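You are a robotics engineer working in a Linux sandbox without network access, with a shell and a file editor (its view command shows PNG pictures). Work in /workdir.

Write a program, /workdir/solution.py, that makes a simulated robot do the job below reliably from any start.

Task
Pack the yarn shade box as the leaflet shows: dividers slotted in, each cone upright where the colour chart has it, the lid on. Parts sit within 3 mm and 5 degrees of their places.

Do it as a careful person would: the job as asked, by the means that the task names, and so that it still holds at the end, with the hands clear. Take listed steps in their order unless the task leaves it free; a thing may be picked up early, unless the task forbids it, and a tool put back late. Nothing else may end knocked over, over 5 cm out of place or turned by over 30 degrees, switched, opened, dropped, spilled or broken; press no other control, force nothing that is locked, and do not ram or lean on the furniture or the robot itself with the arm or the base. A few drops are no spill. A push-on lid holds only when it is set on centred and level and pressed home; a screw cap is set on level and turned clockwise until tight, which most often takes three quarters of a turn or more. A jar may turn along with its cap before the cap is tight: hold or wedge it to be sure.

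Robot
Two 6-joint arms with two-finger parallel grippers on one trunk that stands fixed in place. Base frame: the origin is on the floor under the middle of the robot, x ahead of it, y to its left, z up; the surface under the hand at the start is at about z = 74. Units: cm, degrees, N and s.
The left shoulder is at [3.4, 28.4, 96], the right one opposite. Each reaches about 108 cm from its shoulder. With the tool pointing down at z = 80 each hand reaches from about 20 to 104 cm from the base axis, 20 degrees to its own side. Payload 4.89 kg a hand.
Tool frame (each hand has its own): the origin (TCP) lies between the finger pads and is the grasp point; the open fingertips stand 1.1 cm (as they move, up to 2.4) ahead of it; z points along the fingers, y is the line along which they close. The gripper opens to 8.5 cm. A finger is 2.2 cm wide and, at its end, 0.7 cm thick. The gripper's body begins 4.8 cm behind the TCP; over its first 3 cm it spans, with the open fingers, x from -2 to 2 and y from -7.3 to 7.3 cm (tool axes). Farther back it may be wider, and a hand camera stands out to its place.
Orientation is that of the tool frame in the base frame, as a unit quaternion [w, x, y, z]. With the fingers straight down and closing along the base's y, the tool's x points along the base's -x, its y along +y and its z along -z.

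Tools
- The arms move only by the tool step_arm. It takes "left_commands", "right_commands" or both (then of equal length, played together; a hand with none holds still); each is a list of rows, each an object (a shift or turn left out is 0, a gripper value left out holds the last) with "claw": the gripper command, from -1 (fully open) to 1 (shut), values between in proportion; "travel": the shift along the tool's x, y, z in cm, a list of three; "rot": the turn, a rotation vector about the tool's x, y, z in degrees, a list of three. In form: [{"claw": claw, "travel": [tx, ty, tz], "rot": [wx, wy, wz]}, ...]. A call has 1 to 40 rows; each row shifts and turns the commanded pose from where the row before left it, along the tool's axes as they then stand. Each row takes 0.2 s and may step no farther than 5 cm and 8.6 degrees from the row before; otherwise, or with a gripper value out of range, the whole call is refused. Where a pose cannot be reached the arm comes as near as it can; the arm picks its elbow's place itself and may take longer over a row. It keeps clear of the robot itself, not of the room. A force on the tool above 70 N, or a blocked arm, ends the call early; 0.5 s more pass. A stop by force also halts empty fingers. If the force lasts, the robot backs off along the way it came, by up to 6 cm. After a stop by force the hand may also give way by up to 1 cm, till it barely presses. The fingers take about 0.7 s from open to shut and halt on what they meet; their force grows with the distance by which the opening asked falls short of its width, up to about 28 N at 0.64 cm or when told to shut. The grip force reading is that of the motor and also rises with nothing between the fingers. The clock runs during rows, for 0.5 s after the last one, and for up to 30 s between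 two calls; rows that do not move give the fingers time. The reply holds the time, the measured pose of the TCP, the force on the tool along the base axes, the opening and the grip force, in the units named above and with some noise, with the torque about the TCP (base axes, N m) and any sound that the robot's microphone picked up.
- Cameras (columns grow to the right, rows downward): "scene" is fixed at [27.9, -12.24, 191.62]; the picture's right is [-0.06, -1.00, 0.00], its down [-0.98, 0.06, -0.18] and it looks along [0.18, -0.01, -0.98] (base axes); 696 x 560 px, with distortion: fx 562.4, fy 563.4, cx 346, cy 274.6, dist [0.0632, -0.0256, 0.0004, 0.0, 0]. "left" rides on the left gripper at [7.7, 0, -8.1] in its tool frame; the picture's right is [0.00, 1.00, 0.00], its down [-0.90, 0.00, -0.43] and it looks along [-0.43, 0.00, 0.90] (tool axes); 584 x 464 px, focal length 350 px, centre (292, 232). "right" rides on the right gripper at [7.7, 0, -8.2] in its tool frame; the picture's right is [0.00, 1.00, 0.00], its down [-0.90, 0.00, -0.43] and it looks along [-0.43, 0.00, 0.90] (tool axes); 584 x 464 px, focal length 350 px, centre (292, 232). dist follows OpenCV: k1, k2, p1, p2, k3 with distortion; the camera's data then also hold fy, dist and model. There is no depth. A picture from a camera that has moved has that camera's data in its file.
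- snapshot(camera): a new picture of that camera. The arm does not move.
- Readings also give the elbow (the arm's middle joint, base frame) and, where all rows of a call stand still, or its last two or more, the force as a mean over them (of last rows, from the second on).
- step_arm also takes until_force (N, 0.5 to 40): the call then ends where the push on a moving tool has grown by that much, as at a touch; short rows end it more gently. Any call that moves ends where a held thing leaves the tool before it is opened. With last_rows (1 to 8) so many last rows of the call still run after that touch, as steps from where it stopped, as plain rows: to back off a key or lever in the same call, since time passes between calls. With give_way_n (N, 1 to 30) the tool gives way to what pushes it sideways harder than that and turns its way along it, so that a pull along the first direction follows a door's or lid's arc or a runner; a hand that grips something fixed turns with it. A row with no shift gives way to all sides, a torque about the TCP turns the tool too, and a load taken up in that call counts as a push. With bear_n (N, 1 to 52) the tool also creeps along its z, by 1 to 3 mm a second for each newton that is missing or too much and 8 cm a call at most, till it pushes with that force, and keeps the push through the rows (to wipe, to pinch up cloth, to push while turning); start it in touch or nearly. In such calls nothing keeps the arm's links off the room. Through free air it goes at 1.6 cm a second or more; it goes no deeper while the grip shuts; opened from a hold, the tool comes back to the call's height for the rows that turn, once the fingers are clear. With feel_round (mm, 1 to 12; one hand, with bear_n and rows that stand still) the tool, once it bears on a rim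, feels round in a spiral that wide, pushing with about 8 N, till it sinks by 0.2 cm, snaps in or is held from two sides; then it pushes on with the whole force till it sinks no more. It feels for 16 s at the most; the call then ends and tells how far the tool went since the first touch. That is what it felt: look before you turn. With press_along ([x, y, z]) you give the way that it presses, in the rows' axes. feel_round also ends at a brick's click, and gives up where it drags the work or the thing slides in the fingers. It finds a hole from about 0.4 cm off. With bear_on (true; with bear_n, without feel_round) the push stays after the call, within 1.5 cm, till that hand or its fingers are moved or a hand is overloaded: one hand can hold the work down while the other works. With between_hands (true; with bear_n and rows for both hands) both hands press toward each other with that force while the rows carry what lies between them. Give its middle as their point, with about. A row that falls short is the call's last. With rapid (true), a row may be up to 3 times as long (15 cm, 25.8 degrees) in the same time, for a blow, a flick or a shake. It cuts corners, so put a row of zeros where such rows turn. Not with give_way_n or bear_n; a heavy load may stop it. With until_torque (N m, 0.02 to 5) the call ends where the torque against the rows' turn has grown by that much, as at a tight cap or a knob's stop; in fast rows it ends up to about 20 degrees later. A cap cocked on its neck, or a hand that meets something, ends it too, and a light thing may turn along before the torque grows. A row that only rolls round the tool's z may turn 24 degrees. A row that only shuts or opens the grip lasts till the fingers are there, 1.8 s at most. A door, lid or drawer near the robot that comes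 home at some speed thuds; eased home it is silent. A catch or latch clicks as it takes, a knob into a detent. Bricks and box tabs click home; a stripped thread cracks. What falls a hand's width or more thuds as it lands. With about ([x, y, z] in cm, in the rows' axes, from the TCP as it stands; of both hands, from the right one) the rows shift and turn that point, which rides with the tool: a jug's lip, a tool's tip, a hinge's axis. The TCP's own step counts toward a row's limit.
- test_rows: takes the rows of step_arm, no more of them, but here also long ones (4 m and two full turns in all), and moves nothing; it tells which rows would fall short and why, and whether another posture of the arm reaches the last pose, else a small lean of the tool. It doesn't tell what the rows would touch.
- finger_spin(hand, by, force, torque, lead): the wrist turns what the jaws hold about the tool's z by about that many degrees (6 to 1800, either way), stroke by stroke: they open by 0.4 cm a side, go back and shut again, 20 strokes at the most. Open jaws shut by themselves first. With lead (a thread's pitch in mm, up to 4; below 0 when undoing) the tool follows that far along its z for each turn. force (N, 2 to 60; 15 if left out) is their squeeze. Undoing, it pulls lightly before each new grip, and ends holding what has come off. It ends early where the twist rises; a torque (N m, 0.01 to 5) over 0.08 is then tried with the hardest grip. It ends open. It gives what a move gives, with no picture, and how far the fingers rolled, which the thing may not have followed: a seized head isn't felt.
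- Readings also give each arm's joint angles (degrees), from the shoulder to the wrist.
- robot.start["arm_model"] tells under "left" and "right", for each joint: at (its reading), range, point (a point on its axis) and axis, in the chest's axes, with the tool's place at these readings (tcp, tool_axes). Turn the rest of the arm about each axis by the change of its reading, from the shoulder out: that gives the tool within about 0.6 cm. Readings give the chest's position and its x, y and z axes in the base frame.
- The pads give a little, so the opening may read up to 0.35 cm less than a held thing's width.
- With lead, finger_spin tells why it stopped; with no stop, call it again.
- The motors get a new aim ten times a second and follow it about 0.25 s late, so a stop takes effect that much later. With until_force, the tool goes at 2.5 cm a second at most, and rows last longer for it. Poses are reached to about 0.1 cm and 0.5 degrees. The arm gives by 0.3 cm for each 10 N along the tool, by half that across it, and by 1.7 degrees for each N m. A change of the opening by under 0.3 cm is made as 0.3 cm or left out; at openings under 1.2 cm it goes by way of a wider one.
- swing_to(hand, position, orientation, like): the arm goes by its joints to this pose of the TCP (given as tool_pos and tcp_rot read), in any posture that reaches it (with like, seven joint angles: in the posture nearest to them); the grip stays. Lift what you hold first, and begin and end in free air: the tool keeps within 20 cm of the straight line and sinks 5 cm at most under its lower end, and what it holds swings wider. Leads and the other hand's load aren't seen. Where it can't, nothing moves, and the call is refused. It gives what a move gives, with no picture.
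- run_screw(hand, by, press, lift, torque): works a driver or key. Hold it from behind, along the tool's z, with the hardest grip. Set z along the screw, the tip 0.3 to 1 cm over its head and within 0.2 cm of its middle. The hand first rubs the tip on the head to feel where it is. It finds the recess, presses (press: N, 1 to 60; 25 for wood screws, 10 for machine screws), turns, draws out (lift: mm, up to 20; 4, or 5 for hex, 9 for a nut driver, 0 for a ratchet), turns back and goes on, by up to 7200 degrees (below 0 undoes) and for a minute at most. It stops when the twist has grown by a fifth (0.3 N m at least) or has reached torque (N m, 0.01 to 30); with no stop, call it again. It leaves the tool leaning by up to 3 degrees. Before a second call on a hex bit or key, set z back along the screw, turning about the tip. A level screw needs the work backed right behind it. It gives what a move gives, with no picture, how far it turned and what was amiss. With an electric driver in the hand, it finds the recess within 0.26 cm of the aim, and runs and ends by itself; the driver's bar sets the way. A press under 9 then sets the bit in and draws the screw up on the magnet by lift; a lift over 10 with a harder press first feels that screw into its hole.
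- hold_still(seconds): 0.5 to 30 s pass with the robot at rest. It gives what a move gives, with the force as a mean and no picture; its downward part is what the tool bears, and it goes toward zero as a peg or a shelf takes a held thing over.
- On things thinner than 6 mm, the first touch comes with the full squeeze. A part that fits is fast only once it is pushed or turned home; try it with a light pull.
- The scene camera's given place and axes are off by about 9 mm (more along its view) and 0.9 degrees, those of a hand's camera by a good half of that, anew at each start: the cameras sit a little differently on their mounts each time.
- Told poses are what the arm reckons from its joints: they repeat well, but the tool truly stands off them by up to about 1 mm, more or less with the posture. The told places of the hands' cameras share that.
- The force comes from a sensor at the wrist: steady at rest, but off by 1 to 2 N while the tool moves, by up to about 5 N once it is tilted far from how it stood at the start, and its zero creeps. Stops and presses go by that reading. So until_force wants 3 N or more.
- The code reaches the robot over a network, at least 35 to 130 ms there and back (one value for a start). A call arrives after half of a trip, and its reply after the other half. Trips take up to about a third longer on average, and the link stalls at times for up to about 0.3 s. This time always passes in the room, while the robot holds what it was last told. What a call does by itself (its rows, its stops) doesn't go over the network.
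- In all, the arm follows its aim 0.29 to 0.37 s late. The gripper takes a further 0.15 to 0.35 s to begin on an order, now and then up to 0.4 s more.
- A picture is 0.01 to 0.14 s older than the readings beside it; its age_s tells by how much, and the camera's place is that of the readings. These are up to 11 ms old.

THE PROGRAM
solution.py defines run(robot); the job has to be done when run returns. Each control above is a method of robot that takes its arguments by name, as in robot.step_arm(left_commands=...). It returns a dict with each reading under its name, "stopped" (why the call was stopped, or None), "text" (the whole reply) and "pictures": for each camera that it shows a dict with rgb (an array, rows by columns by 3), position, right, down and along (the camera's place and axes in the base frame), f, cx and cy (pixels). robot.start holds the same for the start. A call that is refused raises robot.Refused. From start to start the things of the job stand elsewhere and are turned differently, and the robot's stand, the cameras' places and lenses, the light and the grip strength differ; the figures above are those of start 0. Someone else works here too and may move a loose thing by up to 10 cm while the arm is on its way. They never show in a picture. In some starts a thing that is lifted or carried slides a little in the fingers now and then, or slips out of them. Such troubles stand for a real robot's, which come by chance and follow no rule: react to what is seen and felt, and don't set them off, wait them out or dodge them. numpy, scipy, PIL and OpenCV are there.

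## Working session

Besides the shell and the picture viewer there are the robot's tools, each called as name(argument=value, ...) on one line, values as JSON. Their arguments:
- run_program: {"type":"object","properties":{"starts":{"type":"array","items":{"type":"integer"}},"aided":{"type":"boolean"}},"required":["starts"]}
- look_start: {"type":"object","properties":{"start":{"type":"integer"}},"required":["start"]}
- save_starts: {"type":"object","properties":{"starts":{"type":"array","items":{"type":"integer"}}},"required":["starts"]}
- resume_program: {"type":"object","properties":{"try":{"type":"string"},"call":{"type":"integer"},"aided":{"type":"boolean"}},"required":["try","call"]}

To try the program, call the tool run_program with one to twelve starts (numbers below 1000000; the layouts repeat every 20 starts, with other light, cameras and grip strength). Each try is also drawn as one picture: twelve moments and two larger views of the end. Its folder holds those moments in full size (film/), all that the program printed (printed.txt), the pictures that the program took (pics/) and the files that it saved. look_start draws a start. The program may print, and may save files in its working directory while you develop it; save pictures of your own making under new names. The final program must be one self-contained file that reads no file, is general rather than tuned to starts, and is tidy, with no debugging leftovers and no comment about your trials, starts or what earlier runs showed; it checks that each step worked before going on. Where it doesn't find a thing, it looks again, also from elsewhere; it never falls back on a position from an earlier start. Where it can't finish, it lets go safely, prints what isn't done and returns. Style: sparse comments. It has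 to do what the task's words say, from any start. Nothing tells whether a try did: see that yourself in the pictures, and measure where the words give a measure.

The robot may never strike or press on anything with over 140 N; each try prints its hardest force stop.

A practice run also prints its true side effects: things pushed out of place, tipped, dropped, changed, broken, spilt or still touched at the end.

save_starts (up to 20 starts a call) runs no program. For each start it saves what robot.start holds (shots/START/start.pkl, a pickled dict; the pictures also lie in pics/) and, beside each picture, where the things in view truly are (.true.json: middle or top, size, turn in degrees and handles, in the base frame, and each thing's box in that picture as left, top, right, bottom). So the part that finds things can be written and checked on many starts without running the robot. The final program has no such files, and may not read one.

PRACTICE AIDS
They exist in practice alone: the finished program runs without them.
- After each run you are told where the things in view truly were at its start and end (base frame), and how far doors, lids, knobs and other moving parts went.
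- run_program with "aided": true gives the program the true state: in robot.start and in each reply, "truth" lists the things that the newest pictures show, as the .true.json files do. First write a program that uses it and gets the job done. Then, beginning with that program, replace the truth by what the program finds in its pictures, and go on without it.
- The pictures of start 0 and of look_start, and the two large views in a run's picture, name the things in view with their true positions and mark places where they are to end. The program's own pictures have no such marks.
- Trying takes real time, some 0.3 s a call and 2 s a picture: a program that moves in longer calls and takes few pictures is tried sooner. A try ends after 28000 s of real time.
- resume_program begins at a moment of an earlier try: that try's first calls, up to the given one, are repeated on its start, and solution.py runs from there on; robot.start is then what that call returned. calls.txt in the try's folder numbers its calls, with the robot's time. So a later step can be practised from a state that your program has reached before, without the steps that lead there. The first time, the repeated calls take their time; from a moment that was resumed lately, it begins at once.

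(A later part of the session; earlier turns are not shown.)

```bash
cd /workdir; sed -n 1,150p runs/017_start38/log.txt | cut -c1-190
```

```text
   0.0 prepare left
   3.0   survey_box left
  22.9   => [-0.33  0.14 -0.07  0.14 -0.35 -0.16] [ 60.91 -11.49  74.03] -3.2
  22.9 survey_cones
  42.6   => [('red cone', [78.4, 30.0]), ('orange cone', [56.9, 37.0]), ('yellow cone', [68.9, 10.3]), ('green cone', [77.9, -6.8]), ('teal cone', [74.3, 2.6]), ('blue cone', [47.3, 10.3]), 
  42.6 prepare right
  47.1   survey_box right
  68.2   => [ 0.24  0.63 -0.53 -0.14  0.06 -0.06] [ 60.96 -11.51  73.99] -3.2
  68.2 survey_rest
  80.1   => [('long divider', [56.8, -37.2]), ('long divider', [59.8, -37.2]), ('short divider', [47.8, -37.0]), ('short divider', [50.8, -37.1]), ('short divider', [53.8, -37.2]), ('lid', [
  80.1 pack long divider
  80.1   in_place long divider P[0.   2.85 4.4 ][0. 0. 0.]
  80.1   take long divider
  83.7     seize Plan(1.4 right long divider open 1.9 w 0.3 at [0.  0.  0.3] ang [-90.   0.   0.])
  88.3       fit refit [v22] 0.98 [-0.    0.03  0.  ] [ 0.   0.  -0.1] [ 56.81 -37.18  78.19]
  88.3       fit refit [v22] 0.98 [-0.    0.03  0.  ] [ 0.   0.  -0.1] [ 56.81 -37.18  78.19]
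  93.0       fit refit [v23] 0.90 [ 0.   -0.01  0.  ] [0. 0. 0.] [ 56.82 -37.18  78.19]
  93.0       fit refit [v23] 0.92 [ 0.   -0.01  0.  ] [0. 0. 0.] [ 56.82 -37.18  78.19]
  94.9     hoist right 2
  97.2       .. right ['move', 'feel'] [] [ 56.8  -37.2   80.45] 0.29 [0.36, -0.43, -0.16] [0.06, 0.08, 0.0]
  97.2       => weight 0.07 long divider
  97.2   put_card right P[0.   2.85 4.4 ][0. 0. 0.]
 102.7     fit gauge [v24] 0.94 [ 0.   -0.04  0.  ] [-0. -0. -0.] 
 102.7     fit track_box [v24] 0.98 [ 0.03 -0.04  0.  ] [0. 0. 0.] [ 60.99 -11.55  73.99]
 104.4     feed_end right P[61.15 -8.71 81.99][ 0.   0.  -3.2] -1 2.0 -0.6694239773482334
 105.9       .. right ['move', 'feel'] [] [60.97 -8.66 83.15] 0.29 [0.5, -0.2, -0.5] [0.02, 0.05, 0.02]
 107.2       .. right ['move', 'settle'] [] [61.06 -8.63 83.12] 0.29 [0.27, -0.12, -0.94] [0.03, -0.01, 0.02]
 108.6       .. right ['feed_end', 'slot_long'] [] [60.98 -8.63 82.71] 0.29 [0.86, -0.31, 0.28] [0.06, 0.15, 0.01]
 109.9       .. right ['feed_end', 'slot_long'] [] [61.05 -8.52 82.69] 0.29 [0.16, -0.63, -0.09] [0.08, 0.0, 0.03]
 111.2       .. right ['feed_end', 'slot_long'] [] [60.97 -8.51 82.81] 0.29 [0.85, -0.38, 1.69] [0.07, 0.32, 0.03]
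 112.5       .. right ['feed_end', 'slot_long'] [] [60.98 -8.44 82.73] 0.32 [0.47, -0.94, 2.32] [0.03, 0.24, 0.06]
 113.8       .. right ['feed_end', 'slot_long'] [] [60.99 -8.53 82.74] 0.29 [0.09, -0.31, 0.17] [0.08, 0.21, 0.01]
 115.1       .. right ['feed_end', 'slot_long'] [] [61.05 -8.74 82.68] 0.32 [0.67, -0.35, -0.16] [0.11, 0.06, 0.03]
 116.4       .. right ['feed_end', 'slot_long'] [] [60.91 -8.75 82.7 ] 0.29 [0.47, -0.17, -0.91] [-0.03, 0.03, 0.01]
 117.7       .. right ['feed_end', 'slot_long'] [] [60.77 -8.72 82.68] 0.29 [0.32, -0.1, -0.55] [0.0, 0.02, 0.03]
 117.7       => P[ 0.  -0.1  0. ][0. 0. 0.]
 117.7     feed_end right P[61.02 -8.8  81.99][ 0.   0.  -3.2] 1 -3.5 -0.8705760226517666
 118.7       .. right ['move', 'feel'] [] [60.85 -8.68 81.96] 0.29 [1.3, -1.1, 0.5] [0.15, 0.11, 0.02]
 120.0       .. right ['move', 'settle'] [] [60.79 -8.78 81.96] 0.29 [0.6, -0.66, -0.22] [0.17, 0.0, 0.02]
 121.3       .. right ['feed_end', 'slot_long'] [] [60.81 -8.78 81.68] 0.32 [0.97, -0.96, 0.0] [0.12, 0.07, 0.0]
 122.7       .. right ['feed_end', 'slot_long'] [] [60.91 -8.75 81.69] 0.29 [0.23, -1.12, 1.85] [0.13, -0.06, 0.0]
 124.0       .. right ['feed_end', 'slot_long'] [] [60.85 -8.65 81.57] 0.29 [0.58, -0.25, 0.12] [0.03, 0.07, 0.03]
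 125.3       .. right ['feed_end', 'slot_long'] [] [60.91 -8.66 81.63] 0.29 [0.81, -0.19, -0.54] [0.02, 0.11, 0.02]
 126.6       .. right ['feed_end', 'slot_long'] [] [61.04 -8.64 81.61] 0.29 [0.61, -0.26, -0.58] [-0.01, 0.11, 0.0]
 126.6       => P[-0.   0.1  0. ][0. 0. 0.]
 127.5     press_home right P[61.08 -8.7  81.99][ 0.   0.  -3.2] P[61.15 -8.71 78.39][ 0.   0.  -3.2]
 130.1       !! right ['move', 'feel'] ['TOUCH'] [61.1  -8.61 78.71] 0.29 [0.9, -0.6, 1.2] [0.13, 0.27, 0.02]
 130.1       => True
 139.0     fit track_box [v25] 1.00 [-0.1   0.04  0.  ] [0.  0.  0.2] [ 60.89 -11.51  73.99]
 139.0     fit refit [v25] 0.95 [0. 0. 0.] [0. 0. 0.] [61.04 -8.66 78.39]
 139.0     fit refit [v25] 0.95 [0. 0. 0.] [0. 0. 0.] [61.04 -8.66 78.39]
 139.0     in_place long divider P[0.   2.85 4.4 ][0. 0. 0.]
 139.0       => True [0. 0. 0.] None []
 139.0 pack long divider
 139.0   in_place long divider P[0.   2.85 4.4 ][0. 0. 0.]
 139.0     => True [0. 0. 0.] None []
 139.0 pack long divider
 139.0   in_place long divider P[ 0.   -2.85  4.4 ][0. 0. 0.]
 139.0   take long divider
 143.5     seize Plan(1.9 right long divider open 1.9 w 0.3 at [0.  0.  0.7] ang [-91.   0.   0.])
 148.2       fit refit [v27] 0.97 [0. 0. 0.] [0. 0. 0.] [ 59.82 -37.2   78.19]
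 148.2       fit refit [v27] 0.97 [0. 0. 0.] [0. 0. 0.] [ 59.82 -37.2   78.19]
 152.7       fit refit [v28] 0.84 [ 0.   -0.01  0.  ] [ 0.  0. -0.] [ 59.83 -37.2   78.19]
 152.7       fit refit [v28] 0.84 [ 0.   -0.01  0.  ] [ 0.  0. -0.] [ 59.83 -37.2   78.19]
 154.6     hoist right 2
 156.9       .. right ['move', 'feel'] [] [ 59.83 -37.12  80.93] 0.29 [0.96, -0.39, -0.68] [0.06, 0.1, 0.01]
 156.9       => weight 0.22 long divider
 156.9   put_card right P[ 0.   -2.85  4.4 ][0. 0. 0.]
 162.5     fit gauge [v29] 0.92 [-0.   -0.05  0.  ] [ 0.   0.  -0.1] 
 162.5     fit track_box [v29] 0.98 [-0.02  0.    0.  ] [0. 0. 0.] [ 60.87 -11.5   73.99]
 164.1     feed_end right P[ 60.72 -14.35  81.99][ 0.  0. -3.] -1 2.0 0.11070689713815607
 165.6       .. right ['move', 'feel'] [] [ 60.52 -14.26  83.56] 0.29 [1.2, -0.5, -0.4] [0.07, 0.17, 0.03]
 166.9       .. right ['move', 'settle'] [] [ 60.51 -14.26  83.56] 0.29 [1.13, -0.48, -0.42] [0.04, 0.13, 0.03]
 168.4       .. right ['feed_end', 'slot_long'] [] [ 60.54 -14.28  83.12] 0.29 [1.09, -0.15, -0.88] [0.03, 0.13, 0.02]
 169.7       .. right ['feed_end', 'slot_long'] [] [ 60.41 -14.28  83.13] 0.29 [1.16, -0.36, -1.16] [0.04, 0.17, 0.02]
 171.0       .. right ['feed_end', 'slot_long'] [] [ 60.31 -14.33  83.12] 0.29 [0.77, -0.26, -0.52] [0.07, 0.1, 0.01]
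 171.0       => P[0. 0. 0.][0. 0. 0.]
 171.0     feed_end right P[ 60.6  -14.34  81.99][ 0.  0. -3.] 1 -3.5 -1.7107068971381563
 172.0       .. right ['move', 'feel'] [] [ 60.33 -14.31  82.36] 0.29 [0.6, 0.3, -0.8] [-0.03, 0.03, 0.03]
 173.4       .. right ['move', 'settle'] [] [ 60.35 -14.31  82.37] 0.29 [0.99, -0.47, -0.85] [0.11, 0.04, 0.02]
 174.7       .. right ['feed_end', 'slot_long'] [] [ 60.33 -14.21  82.1 ] 0.29 [0.94, -0.6, -0.31] [0.05, -0.01, 0.04]
 176.0       .. right ['feed_end', 'slot_long'] [] [ 60.38 -14.28  82.16] 0.29 [-0.01, -0.12, 1.38] [0.09, -0.26, 0.04]
 177.3       .. right ['feed_end', 'slot_long'] [] [ 60.37 -14.22  82.14] 0.29 [1.09, -2.92, 2.39] [0.05, -0.16, 0.02]
 178.6       .. right ['feed_end', 'slot_long'] [] [ 60.36 -14.14  82.12] 0.29 [0.79, -2.51, 1.96] [0.01, -0.13, 0.0]
 179.9       .. right ['feed_end', 'slot_long'] [] [ 60.37 -14.19  82.08] 0.29 [0.28, -0.29, 1.06] [0.13, -0.21, 0.03]
 181.2       .. right ['feed_end', 'slot_long'] [] [ 60.34 -14.33  82.09] 0.29 [0.84, 0.07, -0.01] [0.15, -0.01, -0.03]
 182.6       .. right ['feed_end', 'slot_long'] [] [ 60.35 -14.44  82.1 ] 0.32 [0.15, 1.22, -0.19] [0.07, 0.11, -0.02]
 183.9       .. right ['feed_end', 'slot_long'] [] [ 60.5  -14.43  82.1 ] 0.29 [0.7, -0.27, -0.82] [0.1, 0.06, 0.02]
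 185.2       .. right ['feed_end', 'slot_long'] [] [ 60.57 -14.49  82.1 ] 0.29 [0.78, 0.12, -0.48] [0.01, 0.15, 0.02]
 185.2       => P[-0.  -0.2  0. ][0. 0. 0.]
 186.1     press_home right P[ 60.64 -14.55  81.99][ 0.  0. -3.] P[ 60.72 -14.35  78.39][ 0.  0. -3.]
 188.8       !! right ['move', 'feel'] ['TOUCH'] [ 60.64 -14.48  79.13] 0.32 [1.0, 0.0, 0.2] [0.04, 0.13, -0.03]
 188.8       => True
 197.7     fit track_box [v30] 1.00 [-0.05 -0.11  0.  ] [0.  0.  0.1] [ 60.81 -11.61  73.99]
 197.7     fit refit [v30] 0.94 [0.   0.01 0.  ] [0.  0.  0.3] [ 60.67 -14.45  78.39]
 197.7     fit refit [v30] 0.94 [0.   0.01 0.  ] [0.  0.  0.2] [ 60.67 -14.45  78.39]
 197.7     in_place long divider P[ 0.   -2.85  4.4 ][0. 0. 0.]
 197.7       => True [0.   0.01 0.  ] None []
 197.7 pack long divider
 197.7   in_place long divider P[ 0.   -2.85  4.4 ][0. 0. 0.]
 197.7     => True [0.   0.01 0.  ] None []
 197.7 pack short divider
 197.7   in_place short divider P[-5.7  0.   4.4][ 0.  0. 90.]
 197.7   take short divider
 202.7     seize Plan(1.4 right short divider open 1.9 w 0.3 at [ 0.7 -0.   0.3] ang [-90.   0.   0.])
 207.3       fit refit [v32] 1.00 [0.   0.01 0.  ] [0.  0.  0.1] [ 47.79 -37.13  78.19]
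 207.3       fit refit [v32] 1.00 [0.   0.01 0.  ] [0.  0.  0.1] [ 47.79 -37.13  78.19]
 212.1       fit refit [v33] 0.83 [0.   0.02 0.  ] [ 0.   0.  -0.1] [ 47.77 -37.13  78.19]
 212.1       fit refit [v33] 0.83 [0.   0.02 0.  ] [ 0.   0.  -0.1] [ 47.77 -37.13  78.19]
 213.8     hoist right 2
 216.1       .. right ['move', 'feel'] [] [ 47.83 -36.46  80.53] 0.29 [0.23, -0.19, -0.24] [0.02, 0.01, -0.02]
 216.1       => weight -0.07 short divider
 216.1   put_card right P[-5.7  0.   4.4][ 0.  0. 90.]
 224.0     fit gauge [v34] 0.83 [-0.   -0.03 -0.  ] [0.  0.  0.1] 
 224.0     fit track_box [v34] 0.98 [-0.02  0.01  0.  ] [0. 0. 0.] [ 60.8  -11.6   73.99]
 225.7     dip right [P[ 55.1  -11.3   81.99][ 0.   0.  87.1],P[ 55.11 -11.2   81.99][ 0.   0.  87.1],P[ 55.1  -11.4   81.99][ 0.   0.  87.1],P[ 55.11 -11.1   81.99][ 0.   0.  87.1]]
 227.2       .. right ['move', 'feel'] [] [ 55.14 -10.51  82.93] 0.29 [1.0, 0.3, -0.2] [-0.02, 0.13, 0.01]
 228.5       .. right ['move', 'settle'] [] [ 55.17 -10.52  82.62] 0.29 [1.14, 0.08, 0.01] [0.01, 0.19, 0.02]
 229.8       .. right ['dip', 'slot_short'] [] [ 55.14 -10.54  82.1 ] 0.29 [0.15, -1.37, 4.17] [0.31, 0.07, 0.05]
 231.3       .. right ['dip', 'slot_short'] [] [ 55.09 -10.46  82.6 ] 0.29 [0.3, 0.15, -0.87] [-0.02, 0.02, 0.02]
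 232.6       .. right ['dip', 'slot_short'] [] [ 55.1  -10.48  82.07] 0.29 [-0.16, -1.16, 3.41] [0.27, 0.01, 0.05]
 234.1       .. right ['dip', 'slot_short'] [] [ 55.13 -10.58  82.58] 0.29 [0.82, -0.25, -0.46] [0.03, 0.1, 0.02]
 235.4       .. right ['dip', 'slot_short'] [] [ 55.06 -10.6   82.01] 0.29 [0.29, -0.31, 1.44] [0.24, 0.0, 0.05]
 237.0       .. right ['dip', 'slot_short'] [] [ 55.1  -10.33  82.63] 0.29 [0.52, 0.11, -1.05] [0.0, 0.11, 0.02]
 238.3       .. right ['dip', 'slot_short'] [] [ 55.1  -10.34  82.  ] 0.29 [0.59, 0.53, 0.26] [-0.12, 0.07, 0.02]
 239.6       .. right ['dip', 'slot_short'] [] [ 55.13 -10.36  81.88] 0.32 [-0.49, -1.25, 3.85] [0.22, 0.07, 0.08]
 241.1       .. right ['dip', 'slot_short'] [] [ 55.13 -10.68  82.61] 0.29 [1.13, 0.09, -0.88] [-0.02, 0.15, 0.02]
 242.4       .. right ['dip', 'slot_short'] [] [ 55.03 -10.73  81.79] 0.32 [0.22, -1.25, 3.02] [0.23, 0.09, 0.1]
 243.9       .. right ['dip', 'slot_short'] [] [ 54.95 -10.5   82.54] 0.29 [0.48, -0.47, -0.31] [0.09, 0.06, 0.0]
 245.2       .. right ['dip', 'slot_short'] [] [ 54.89 -10.55  81.75] 0.32 [1.68, -0.76, 2.05] [0.18, 0.11, 0.06]
 246.7       .. right ['dip', 'slot_short'] [] [ 55.3  -10.51  82.58] 0.29 [0.91, -0.08, -0.55] [0.01, 0.13, 0.01]
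 248.0       .. right ['dip', 'slot_short'] [] [ 55.32 -10.4   82.23] 0.29 [-0.65, 1.76, 12.95] [-0.07, 0.18, -0.01]
 249.5       .. right ['dip', 'slot_short'] [] [ 54.9  -10.55  82.12] 0.32 [1.79, -0.13, 2.14] [0.26, 0.12, -0.08]
 250.8       .. right ['dip', 'slot_short'] [] [ 54.87 -10.51  81.83] 0.29 [1.01, -1.96, 4.35] [0.24, 0.06, -0.01]
 252.3       .. right ['dip', 'slot_short'] [] [ 55.3  -10.44  82.53] 0.29 [0.53, -0.45, -0.42] [0.06, 0.11, 0.02]
 253.6       .. right ['dip', 'slot_short'] [] [ 55.36 -10.34  82.2 ] 0.29 [-0.63, 1.04, 11.75] [-0.18, 0.24, -0.02]
 255.2       .. right ['dip', 'slot_short'] [] [ 54.9  -10.73  82.05] 0.29 [0.74, -0.01, 0.28] [0.1, 0.15, 0.02]
 256.5       .. right ['dip', 'slot_short'] [] [ 54.93 -10.69  81.91] 0.29 [0.08, -2.33, 3.94] [0.29, 0.12, 0.05]
 258.0       .. right ['dip', 'slot_short'] [] [ 55.24 -10.7   82.64] 0.29 [1.19, -0.2, -0.55] [0.03, 0.15, 0.0]
 259.3       .. right ['dip', 'slot_short'] [] [ 55.27 -10.64  82.18] 0.29 [-1.19, 1.72, 10.07] [-0.35, 0.15, -0.01]
 259.3     press_home right None P[ 55.1  -11.3   78.39][ 0.   0.  87.1]
 259.3       => False
 259.3     hoist right 2.9235770768191998
 262.0       .. right ['move', 'feel'] [] [ 55.27 -10.66  84.63] 0.29 [0.91, -0.56, -0.01] [0.1, 0.14, 0.0]
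 262.0       => weight 0.14 short divider
 262.0     level_card right P[-5.7  0.   4.4][ 0.  0. 90.]
 266.9       !! right ['move', 'feel'] ['TOUCH'] [ 49.29 -10.26  82.19] 0.29 [0.0, 0.2, 1.5] [-0.03, 0.07, 0.01]
 269.6     fit gauge [v35] 0.82 [ 0. -0. -0.] [-0.   0.  -0.1] 
 269.6     fit track_box [v35] 0.98 [-0.17 -0.01  0.  ] [ 0.   0.  -0.2] [ 60.62 -11.6   73.99]
 271.2     dip right [P[ 54.93 -11.29  81.99][ 0.   0.  86.9],P[ 54.94 -11.19  81.99][ 0.   0.  86.9],P[ 54.92 -11.39  81.99][ 0.   0.  86.9],P[ 54.94 -11.09  81.99][ 0.   0.  86.9]]
```

View /workdir/runs/017_start38/film.png

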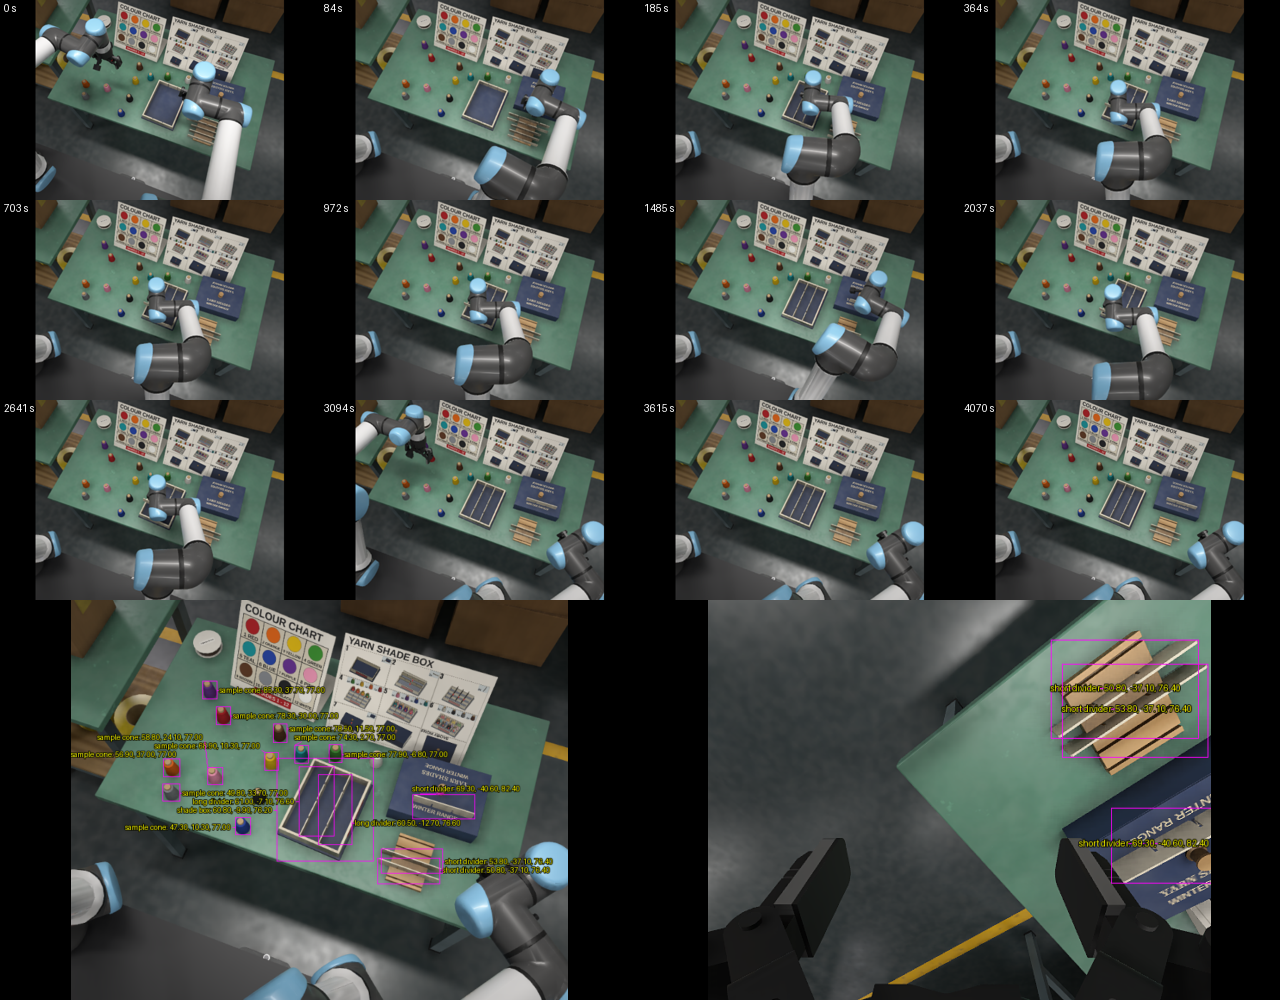

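```bash
cd /workdir; grep -v "^ *[0-9.]* *\.\. " runs/017_start38/log.txt | sed -n 100,200p | cut -c1-170; cat dev/show.py
```

```text
 347.8     dip right [P[ 54.97 -11.15  80.19][ 0.   0.  86.7],P[ 54.82 -11.14  80.19][ 0.   0.  86.7],P[ 55.12 -11.16  80.19][ 0.   0.  86.7],P[ 54.67 -11.13  80.19][ 0. 
 379.6     press_home right None P[ 54.77 -11.24  78.39][ 0.   0.  86.7]
 379.6       => False
 379.6     hoist right 4.801834271673954
 383.1       => weight 0.29 short divider
 383.1     level_card right P[-5.7  0.   4.4][ 0.  0. 90.]
Trying again: the divider missed the box's rim
 388.1 withdraw
 388.1   set_down right
 388.1     free_spot right
 388.1       => P[ 69.2  -40.56  84.2 ][-125.7 -128.    -0.9]
 395.9     lower right P[ 69.2  -40.56  84.2 ][-125.7 -128.    -0.9]
 401.3       !! right ['move', 'feel'] ['TOUCH'] [ 69.22 -40.54  83.69] 0.29 [-0.1, 0.6, -0.9] [-0.1, -0.03, 0.01]
 405.1 pack short divider
 405.1   hunt short divider
 405.1     examine right [ 69.2 -39.2  77. ] short divider
 417.6       fit track_box [v37,v38,v39,v40] 0.99 [0.29 0.11 0.  ] [0. 0. 0.] [ 60.75 -11.47  73.99]
 417.6       fit refit [v37,v38,v39,v40] 0.89 [-0.02 -0.04  0.  ] [ 0.   0.  -0.1] [ 74.38 -39.17  73.99]
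 417.6       fit refit [v37,v38,v39,v40] 0.89 [-0.02 -0.04  0.  ] [ 0.   0.  -0.1] [ 74.38 -39.17  73.99]
 417.6       identify [v37,v38,v39,v40] short divider [ 69.2 -39.2  77. ]
 417.6         fit identify [v37,v38,v39,v40] 0.57 [0.19 0.01 0.64] [-10.9   0.4   0.1] [ 69.17 -39.42  84.27]
 417.6         search [27.5, 27.5, 22.1]
 417.6         fit identify [v37,v38,v39,v40] 0.44 [-0.43  1.01 -0.21] [-10.4   0.4  -2.5] [ 70.68 -41.27  81.92]
 417.6         fit identify [v37,v38,v39,v40] 0.43 [-0.46 -0.36  0.14] [-10.4  -0.4   2.7] [ 67.26 -41.38  80.81]
 417.6         fit identify [v37,v38,v39,v40] 0.50 [-0.29  0.16 -0.28] [-0.3 -0.7 -3.4] [ 70.76 -41.39  80.6 ]
 417.6         search [7.4, 7.3, 7.0, 6.8, 6.7, 6.7]
 417.6         fit identify [v37,v38,v39,v40] 0.35 [-0.62 -0.13 -0.18] [11.6  0.3  0.2] [ 85.61 -42.53  80.86]
 417.6         fit identify [v37,v38,v39,v40] 0.39 [-0.35 -0.16  0.13] [ 1.  -0.5 -0.5] [ 85.45 -39.24  79.84]
 417.6         fit identify [v37,v38,v39,v40] 0.43 [-0.57 -0.54 -0.22] [-3.5 -3.4 10.4] [ 84.26 -42.38  79.98]
 417.6         fit identify [v37,v38,v39,v40] 0.34 [ 0.62 -0.44 -0.01] [ 0.2  1.  -1. ] [ 85.24 -42.46  78.22]
 417.6         fit identify [v37,v38,v39,v40] 0.35 [-0.02 -1.48 -0.03] [19.   2.2 10.9] [ 84.83 -42.96  78.5 ]
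 417.6         fit identify [v37,v38,v39,v40] 0.45 [ 0.6  -1.74  0.09] [-25.2   4.3 -28.9] [ 84.4  -39.26  78.14]
 417.6         search [2.0, 1.3, 1.3, 1.1, 1.0, 1.0, 0.8]
 417.6         fit identify [v37,v38,v39,v40] 0.16 [ 0.67  0.09 -0.23] [ 2.7 -2.8 -0.5] [ 86.01 -39.37  86.85]
 417.6         fit identify [v37,v38,v39,v40] 0.30 [-0.52  0.05 -0.04] [-3.  -1.5  0.4] [ 85.39 -41.39  83.74]
 417.6         fit identify [v37,v38,v39,v40] 0.32 [-0.54  0.02  0.07] [-1.4  1.2 -0.9] [ 85.9  -39.33  80.79]
 417.6         fit identify [v37,v38,v39,v40] 0.24 [ 0.35  0.06 -0.05] [ 4.3  2.2 -0.1] [ 85.28 -41.3   81.27]
 417.6         fit identify [v37,v38,v39,v40] 0.24 [0.01 0.27 0.  ] [-2.7  1.1  0.7] [ 84.36 -41.16  77.87]
 417.6         fit identify [v37,v38,v39,v40] 0.25 [0.01 0.08 0.08] [-1.2  0.5 -0.9] [ 85.65 -41.67  81.46]
 417.6         fit identify [v37,v38,v39,v40] 0.59 [-0.45  0.18  0.09] [-5.   7.  -0.1] [ 80.92 -41.43  79.77]
 417.6         => short divider False (array([ 69.16, -39.24,  81.82]), 'up', array([0.  , 0.01, 1.  ]), 'yaw -89') None
 417.6     examine right [ 78. -45.  77.] short divider
 438.7       fit track_box [v41,v42,v43,v44] 1.00 [ 0.01 -0.03  0.  ] [ 0.   0.  -0.1] [ 60.76 -11.5   73.99]
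 438.7       fit refit [v41,v42,v43,v44] 0.89 [-0.    0.02  0.  ] [0.  0.  0.1] [ 74.37 -39.18  73.99]
 438.7       fit refit [v41,v42,v43,v44] 0.89 [-0.    0.02  0.  ] [0.  0.  0.1] [ 74.37 -39.18  73.99]
 438.7       identify [v41,v42,v43,v44] short divider [ 78. -45.  77.]
 438.7         fit identify [v41,v42,v43,v44] 0.68 [0.04 0.06 0.6 ] [ 6.3  0.2 -0. ] [ 69.23 -39.27  84.22]
 438.7         search [28.3, 28.3, 25.6, 24.1, 22.1, 22.0]
 438.7         fit identify [v41,v42,v43,v44] 0.54 [-0.15  0.68  0.14] [-10.1   0.1  -0.3] [ 67.16 -41.15  80.35]
 438.7         fit identify [v41,v42,v43,v44] 0.54 [-0.17 -0.1  -0.21] [-8.6 -0.3  0.8] [ 70.75 -41.09  80.51]
 438.7         fit identify [v41,v42,v43,v44] 0.61 [-0.23 -0.05 -0.17] [-10.4  -0.5   0.7] [ 70.71 -38.8   80.5 ]
 438.7         fit identify [v41,v42,v43,v44] 0.61 [0.01 0.88 0.03] [-12.8   0.4   0.6] [ 67.09 -37.44  80.34]
 438.7         fit identify [v41,v42,v43,v44] 0.54 [-0.12 -0.65 -0.04] [-16.    0.7  -3. ] [ 67.14 -40.35  80.36]
 438.7         fit identify [v41,v42,v43,v44] 0.61 [ 0.07  1.47 -0.02] [-11.4  -2.7  11.1] [ 70.68 -37.36  80.49]
 438.7         search [28.3, 28.3, 25.6, 25.5, 23.1]
 438.7         fit identify [v41,v42,v43,v44] 0.54 [-0.17  0.69  0.13] [-11.    0.1  -0.6] [ 67.16 -41.16  80.35]
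 438.7         fit identify [v41,v42,v43,v44] 0.54 [-0.19 -0.03 -0.18] [-12.6  -0.3   0.3] [ 70.75 -41.09  80.51]
 438.7         fit identify [v41,v42,v43,v44] 0.59 [-0.25 -0.08 -0.16] [-11.7  -0.4   0.8] [ 70.71 -38.8   80.5 ]
 438.7         fit identify [v41,v42,v43,v44] 0.61 [0.35 0.84 0.04] [-13.6   0.6   0.7] [ 67.1  -38.3   80.34]
 438.7         fit identify [v41,v42,v43,v44] 0.59 [-0.06  1.14 -0.06] [-13.2  -2.7   9.4] [ 70.71 -38.76  80.5 ]
 438.7         search [28.3, 28.2, 24.1, 21.9, 20.4, 20.4]
 438.7         fit identify [v41,v42,v43,v44] 0.55 [-0.16 -0.07 -0.19] [-10.5  -0.2   0.5] [ 70.75 -41.09  80.51]
 438.7         fit identify [v41,v42,v43,v44] 0.55 [-0.12  0.87  0.05] [-13.4   0.4  -0.6] [ 67.16 -41.16  80.35]
 438.7         fit identify [v41,v42,v43,v44] 0.61 [-0.03 -0.02 -0.15] [-12.9  -0.6   0.3] [ 70.68 -37.37  80.49]
 438.7         fit identify [v41,v42,v43,v44] 0.64 [ 0.15  1.4  -0.03] [-11.6  -2.8  10.6] [ 70.68 -37.36  80.49]
 438.7         fit identify [v41,v42,v43,v44] 0.35 [-0.44 -0.43 -0.18] [-7.4 -1.7  2.3] [ 94.11 -39.94  76.45]
 438.7         fit identify [v41,v42,v43,v44] 0.33 [ 0.29 -0.38  0.06] [ 0.9 -0.4  0.2] [ 93.93 -43.11  74.75]
 438.7         => short divider False (array([ 69.16, -39.24,  81.82]), 'up', array([0.  , 0.01, 1.  ]), 'yaw -89') None
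 438.7     examine right [ 60. -45.  77.] short divider
 459.6       fit track_box [v45,v46,v47,v48] 0.98 [-0.01 -0.05  0.  ] [0. 0. 0.] [ 60.74 -11.52  73.99]
 459.6       fit refit [v45,v46,v47,v48] 1.00 [0. 0. 0.] [0. 0. 0.] [ 53.81 -37.17  78.19]
 459.6       fit refit [v45,v46,v47,v48] 1.00 [0. 0. 0.] [0. 0. 0.] [ 53.81 -37.17  78.19]
 459.6       identify [v45,v46,v47,v48] short divider [ 60. -45.  77.]
 459.6         fit identify [v45,v46,v47,v48] 0.80 [0.08 0.06 0.58] [-0.7  0.2 -0. ] [ 69.22 -39.31  84.2 ]
 459.6         => short divider True (array([ 69.22, -39.31,  82.4 ]), 'up', array([0., 0., 1.]), 'yaw -89') None
 459.6     examine right [ 69.2 -39.3  77. ] short divider
 475.5       fit track_box [v49,v50,v51,v52] 0.99 [0.04 0.03 0.  ] [ 0.  0. -0.] [ 60.78 -11.49  73.99]
 475.5       fit refit [v49,v50,v51,v52] 0.90 [-0.01 -0.02  0.  ] [ 0.   0.  -0.1] [ 74.38 -39.19  73.99]
 475.5       fit refit [v49,v50,v51,v52] 0.90 [-0.01 -0.02  0.  ] [ 0.   0.  -0.1] [ 74.38 -39.19  73.99]
 475.5       identify [v49,v50,v51,v52] short divider [ 69.2 -39.3  77. ]
 475.5         fit identify [v49,v50,v51,v52] 0.70 [-0.   -0.01  0.05] [-0.6  0.1  0.1] [ 69.22 -39.31  84.25]
 475.5         search [27.7, 27.7, 24.5, 22.4]
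 475.5         fit identify [v49,v50,v51,v52] 0.45 [-0.2  -0.51  0.11] [-10.9   0.1   0.3] [ 67.28 -41.12  80.91]
 475.5         fit identify [v49,v50,v51,v52] 0.41 [-0.32  1.07 -0.19] [-11.4   0.2  -1.2] [ 70.65 -41.18  82.08]
 475.5         fit identify [v49,v50,v51,v52] 0.44 [ 0.14  0.83 -0.07] [-3.1 -0.1 -0.8] [ 70.62 -41.25  82.26]
 475.5         fit identify [v49,v50,v51,v52] 0.52 [-0.17 -0.47 -0.3 ] [10.1 -0.   2.1] [ 70.74 -38.74  80.23]
 475.5         search [7.9, 7.8, 7.8, 7.6, 7.6, 7.4]
 475.5         fit identify [v49,v50,v51,v52] 0.33 [ 0.7  -0.04  0.06] [-5.3  0.7  0.7] [ 85.7  -42.94  80.48]
 475.5         fit identify [v49,v50,v51,v52] 0.31 [-0.51 -0.49 -0.  ] [12.   0.2  0.5] [ 85.64 -39.46  79.65]
 475.5         fit identify [v49,v50,v51,v52] 0.33 [ 0.33 -0.25 -0.06] [ 4.6  0.3 -0.5] [ 85.55 -39.36  80.36]
 475.5         fit identify [v49,v50,v51,v52] 0.41 [ 0.09 -0.56  0.15] [ 1.7 -2.7 -8.2] [ 85.28 -39.36  78.44]
 475.5         fit identify [v49,v50,v51,v52] 0.42 [-0.35 -0.46 -0.15] [-0.5 -2.2  6.7] [ 84.56 -42.46  80.25]
 475.5         fit identify [v49,v50,v51,v52] 0.32 [ 0.42 -0.04 -0.11] [1.9 2.7 0.5] [ 85.21 -42.48  79.18]
 475.5         search [1.9, 1.3, 1.3, 1.3, 1.3, 1.1, 1.1]
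 475.5         fit identify [v49,v50,v51,v52] 0.13 [-0.01  0.05 -0.06] [ 2.2 -0.8  1.2] [ 85.48 -39.6   87.3 ]
 475.5         fit identify [v49,v50,v51,v52] 0.19 [-0.57  0.16  0.01] [-3.  -0.5 -0.9] [ 86.16 -41.44  80.41]
 475.5         fit identify [v49,v50,v51,v52] 0.24 [ 0.05 -0.24 -0.11] [ 3.5 -1.7  0.6] [ 84.44 -40.99  77.93]
 475.5         fit identify [v49,v50,v51,v52] 0.21 [-0.1   0.05  0.04] [-1.9  0.9 -0.2] [ 85.7  -40.9   80.52]
 475.5         fit identify [v49,v50,v51,v52] 0.25 [ 0.11 -0.02  0.12] [-1.1 -0.9 -1.3] [ 85.94 -41.27  81.01]
 475.5         fit identify [v49,v50,v51,v52] 0.27 [-0.2   0.25 -0.03] [-4.3 -1.6  0.4] [ 85.22 -38.95  77.13]
 475.5         fit identify [v49,v50,v51,v52] 0.20 [ 0.37 -0.18  0.02] [6.1 1.1 0.1] [ 84.66 -42.57  78.2 ]
from lib import *
L=loadrun(sys.argv[1])
if len(sys.argv)==2:
    for i,m in enumerate(L['views']): print(i,m['side'][0],m['time'],'/'.join(m['where']),m['tool'][0],m['opening'])
else:
    idx=[]
    for a in sys.argv[4:]:
        idx+=list(range(int(a.split(':')[0]),int(a.split(':')[1]))) if ':' in a else [int(a)]
    cv2.imwrite('dev/a.png',mont([L['views'][i]['file'] for i in idx],int(sys.argv[2]),float(sys.argv[3]),idx))
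```

```bash
cd /workdir; for r in 017_start21 017_start33 017_start39; do echo == $r; grep -n -A14 "dip right" runs/$r/log.txt | cut -c1-170 | head -24; done
```

```text
== 017_start21
124: 223.0     dip right [P[67.13 10.97 81.89][0.  0.  2.4],P[67.23 10.98 81.89][0.  0.  2.4],P[67.03 10.97 81.89][0.  0.  2.4],P[67.33 10.98 81.89][0.  0.  2.4]]
125- 224.6       .. right ['move', 'feel'] [] [66.56 10.91 82.86] 0.29 [-0.4, -0.1, 0.4] [0.0, -0.03, 0.03]
126- 225.9       .. right ['move', 'settle'] [] [66.58 10.9  82.48] 0.29 [-0.4, -0.05, 0.41] [0.0, -0.03, 0.02]
127- 227.2       .. right ['move', 'settle'] [] [66.57 10.91 82.48] 0.29 [-0.13, -0.21, 0.11] [0.02, -0.01, 0.02]
128- 228.4       .. right ['dip', 'slot_short'] [] [66.56 10.88 81.91] 0.29 [-0.36, -0.33, 0.29] [0.07, -0.04, 0.01]
129- 229.7       .. right ['dip', 'slot_short'] [] [66.57 10.9  81.61] 0.29 [-0.66, -0.15, 0.32] [0.02, -0.12, 0.02]
130- 229.7       => P[67.13 10.97 81.89][0.  0.  2.4]
131: 229.7     dip right [P[67.13 10.97 80.09][0.  0.  2.4],P[67.13 11.12 80.09][0.  0.  2.4],P[67.14 10.82 80.09][0.  0.  2.4],P[67.12 11.27 80.09][0.  0.  2.4]]
132- 230.7       .. right ['move', 'feel'] [] [66.58 10.9  80.96] 0.29 [-0.4, -0.5, -0.1] [0.06, -0.04, 0.03]
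133- 232.0       .. right ['move', 'settle'] [] [66.56 10.93 80.67] 0.29 [-0.36, -0.07, -0.05] [-0.01, -0.03, 0.02]
134- 233.3       .. right ['move', 'settle'] [] [66.49 10.84 80.67] 0.29 [-0.24, -0.2, 0.09] [0.02, -0.05, 0.01]
135- 234.6       .. right ['move', 'settle'] [] [66.55 10.93 80.76] 0.29 [-0.63, -0.43, 0.08] [0.05, -0.06, 0.0]
136- 235.9       .. right ['dip', 'slot_short'] [] [66.49 10.88 80.11] 0.29 [0.12, -0.27, 0.04] [0.05, -0.06, 0.03]
137- 237.2       .. right ['dip', 'slot_short'] [] [66.51 10.88 79.78] 0.29 [-0.31, -0.37, 0.02] [0.06, -0.06, 0.02]
138- 237.2       => P[67.13 10.97 80.09][0.  0.  2.4]
139- 237.2     press_home right P[67.13 10.97 80.09][0.  0.  2.4] P[67.13 10.97 78.29][0.  0.  2.4]
140- 238.9       !! right ['move', 'feel'] ['TOUCH'] [66.54 10.9  78.59] 0.29 [-0.5, -0.5, 1.4] [0.05, -0.06, 0.0]
141- 238.9       => True
142- 247.8     fit track_box [v33] 1.00 [-0.05  0.03  0.  ] [0. 0. 0.] [67.4   5.33 73.89]
143- 247.8     fit refit [v33] 1.00 [0. 0. 0.] [ 0.   0.  -0.6] [67.15 11.03 78.29]
144- 247.8     fit refit [v33] 1.00 [0. 0. 0.] [ 0.   0.  -0.6] [67.15 11.03 78.29]
145- 247.8     in_place short divider P[-5.7  0.   4.4][ 0.  0. 90.]
--
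164: 273.2     dip right [P[67.38  5.29 81.89][0.  0.  2.5],P[67.48  5.29 81.89][0.  0.  2.5],P[67.28  5.28 81.89][0.  0.  2.5],P[67.58  5.3  81.89][0.  0.  2.5]]
== 017_start33
126: 224.8     dip right [P[53.52 -4.31 81.97][ 0.   0.  90.8],P[53.52 -4.21 81.97][ 0.   0.  90.8],P[53.52 -4.41 81.97][ 0.   0.  90.8],P[53.52 -4.11 81.97][ 0.   0.  90
127- 226.4       .. right ['move', 'feel'] [] [53.51 -4.99 82.96] 0.29 [-0.6, -0.2, 0.0] [0.03, -0.08, 0.01]
128- 227.7       .. right ['move', 'settle'] [] [53.6  -5.04 82.66] 0.29 [-0.13, 0.03, 0.39] [0.01, -0.04, 0.0]
129- 229.1       .. right ['dip', 'slot_short'] [] [53.51 -4.97 82.02] 0.29 [-0.29, 0.06, 0.16] [-0.01, -0.04, 0.0]
130- 230.4       .. right ['dip', 'slot_short'] [] [53.52 -4.98 81.73] 0.29 [0.15, 0.06, 0.14] [0.0, 0.03, 0.0]
131- 230.4       => P[53.52 -4.31 81.97][ 0.   0.  90.8]
132: 230.4     dip right [P[53.52 -4.31 80.17][ 0.   0.  90.8],P[53.37 -4.31 80.17][ 0.   0.  90.8],P[53.67 -4.31 80.17][ 0.   0.  90.8],P[53.22 -4.31 80.17][ 0.   0.  90
133- 231.3       .. right ['move', 'feel'] [] [53.51 -4.96 81.14] 0.29 [-0.3, 0.1, 0.1] [-0.01, -0.04, 0.01]
134- 232.7       .. right ['move', 'settle'] [] [53.56 -5.11 80.82] 0.29 [-0.18, -0.17, 0.38] [0.03, -0.05, 0.0]
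135- 234.0       .. right ['move', 'settle'] [] [53.53 -5.01 80.83] 0.29 [-0.19, -0.23, 0.13] [0.02, -0.03, 0.01]
136- 235.3       .. right ['dip', 'slot_short'] [] [53.52 -5.01 80.22] 0.29 [-0.11, -0.08, 0.36] [0.02, -0.01, 0.01]
137- 236.6       .. right ['dip', 'slot_short'] [] [53.52 -5.01 79.91] 0.29 [-0.23, -0.04, 0.54] [0.02, -0.05, 0.0]
138- 236.6       => P[53.52 -4.31 80.17][ 0.   0.  90.8]
139- 236.6     press_home right P[53.52 -4.31 80.17][ 0.   0.  90.8] P[53.52 -4.31 78.37][ 0.   0.  90.8]
140- 238.2       !! right ['move', 'feel'] ['TOUCH'] [53.56 -4.98 78.73] 0.29 [0.0, 0.1, 1.1] [-0.08, 0.0, 0.01]
141- 238.2       => True
142- 247.2     fit track_box [v33] 1.00 [ 0.04 -0.01  0.  ] [ 0.  0. -0.] [59.26 -4.24 73.97]
143- 247.2     fit refit [v33] 1.00 [ 0.   -0.02  0.  ] [ 0.   0.  -0.3] [53.58 -4.31 78.37]
144- 247.2     fit refit [v33] 1.00 [ 0.   -0.02  0.  ] [ 0.   0.  -0.3] [53.58 -4.31 78.37]
145- 247.2     in_place short divider P[-5.7  0.   4.4][ 0.  0. 90.]
146- 247.2       => True [ 0.   -0.02  0.  ] None []
--
164: 270.1     dip right [P[59.26 -4.22 81.97][ 0.   0.  90.7],P[59.26 -4.12 81.97][ 0.   0.  90.7],P[59.26 -4.32 81.97][ 0.   0.  90.7],P[59.26 -4.02 81.97][ 0.   0.  90
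165- 271.7       .. right ['move', 'feel'] [] [59.33 -4.95 82.82] 0.29 [-0.5, -0.8, 0.0] [0.13, -0.06, 0.01]
== 017_start39
103: 194.0     dip right [P[60.7   4.03 82.05][0. 0. 2.],P[60.8   4.04 82.05][0. 0. 2.],P[60.6   4.03 82.05][0. 0. 2.],P[60.9   4.04 82.05][0. 0. 2.]]
104- 195.6       .. right ['move', 'feel'] [] [60.11  3.95 82.95] 0.29 [-0.2, -1.2, 0.3] [0.13, -0.05, -0.01]
105- 196.9       .. right ['move', 'settle'] [] [60.1   3.96 82.65] 0.29 [-0.07, -0.26, -0.03] [0.01, -0.01, 0.0]
106- 198.2       .. right ['dip', 'slot_short'] [] [60.14  3.97 82.05] 0.29 [0.35, -0.18, 0.21] [0.05, 0.03, 0.01]
107- 199.6       .. right ['dip', 'slot_short'] [] [60.1   3.97 81.77] 0.29 [0.27, -0.58, 0.16] [0.08, 0.05, -0.02]
108- 199.6       => P[60.7   4.03 82.05][0. 0. 2.]
109: 199.6     dip right [P[60.7   4.03 80.25][0. 0. 2.],P[60.69  4.18 80.25][0. 0. 2.],P[60.7   3.88 80.25][0. 0. 2.],P[60.69  4.33 80.25][0. 0. 2.]]
110- 200.5       .. right ['move', 'feel'] [] [60.11  3.96 81.15] 0.29 [0.2, -0.7, 1.0] [0.09, 0.01, 0.0]
111- 201.8       .. right ['move', 'settle'] [] [60.01  4.02 80.85] 0.29 [0.36, 0.09, 0.59] [-0.05, 0.03, -0.01]
112- 203.2       .. right ['dip', 'slot_short'] [] [60.11  3.98 80.25] 0.29 [0.54, -0.03, 0.61] [-0.05, 0.08, -0.01]
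113- 204.5       .. right ['dip', 'slot_short'] [] [60.09  3.98 79.91] 0.29 [0.25, 0.13, 1.08] [-0.07, 0.04, 0.0]
114- 204.5       => P[60.7   4.03 80.25][0. 0. 2.]
115- 204.5     press_home right P[60.7   4.03 80.25][0. 0. 2.] P[60.7   4.03 78.45][0. 0. 2.]
116- 206.2       !! right ['move', 'feel'] ['TOUCH'] [60.12  4.08 78.8 ] 0.29 [0.5, -0.2, 2.0] [0.01, 0.08, -0.01]
117- 206.2       => True
118- 215.2     fit track_box [v32] 1.00 [-0.06 -0.01  0.  ] [ 0.  0. -0.] [60.89 -1.61 74.05]
119- 215.2     fit refit [v32] 0.94 [0.   0.05 0.  ] [0.  0.  0.2] [60.69  4.14 78.45]
120- 215.2     fit refit [v32] 0.96 [0.   0.05 0.  ] [0.  0.  0.2] [60.69  4.14 78.45]
121- 215.2     in_place short divider P[-5.7  0.   4.4][ 0.  0. 90.]
122- 215.2       => True [0.   0.05 0.  ] None []
123- 215.2 pack short divider
--
140: 240.7     dip right [P[60.91 -1.66 82.05][0. 0. 2.],P[61.01 -1.66 82.05][0. 0. 2.],P[60.81 -1.66 82.05][0. 0. 2.],P[61.11 -1.65 82.05][0. 0. 2.]]
141- 242.3       .. right ['move', 'feel'] [] [60.27 -1.68 82.96] 0.29 [-0.1, -0.7, -0.4] [0.05, -0.03, -0.03]
```

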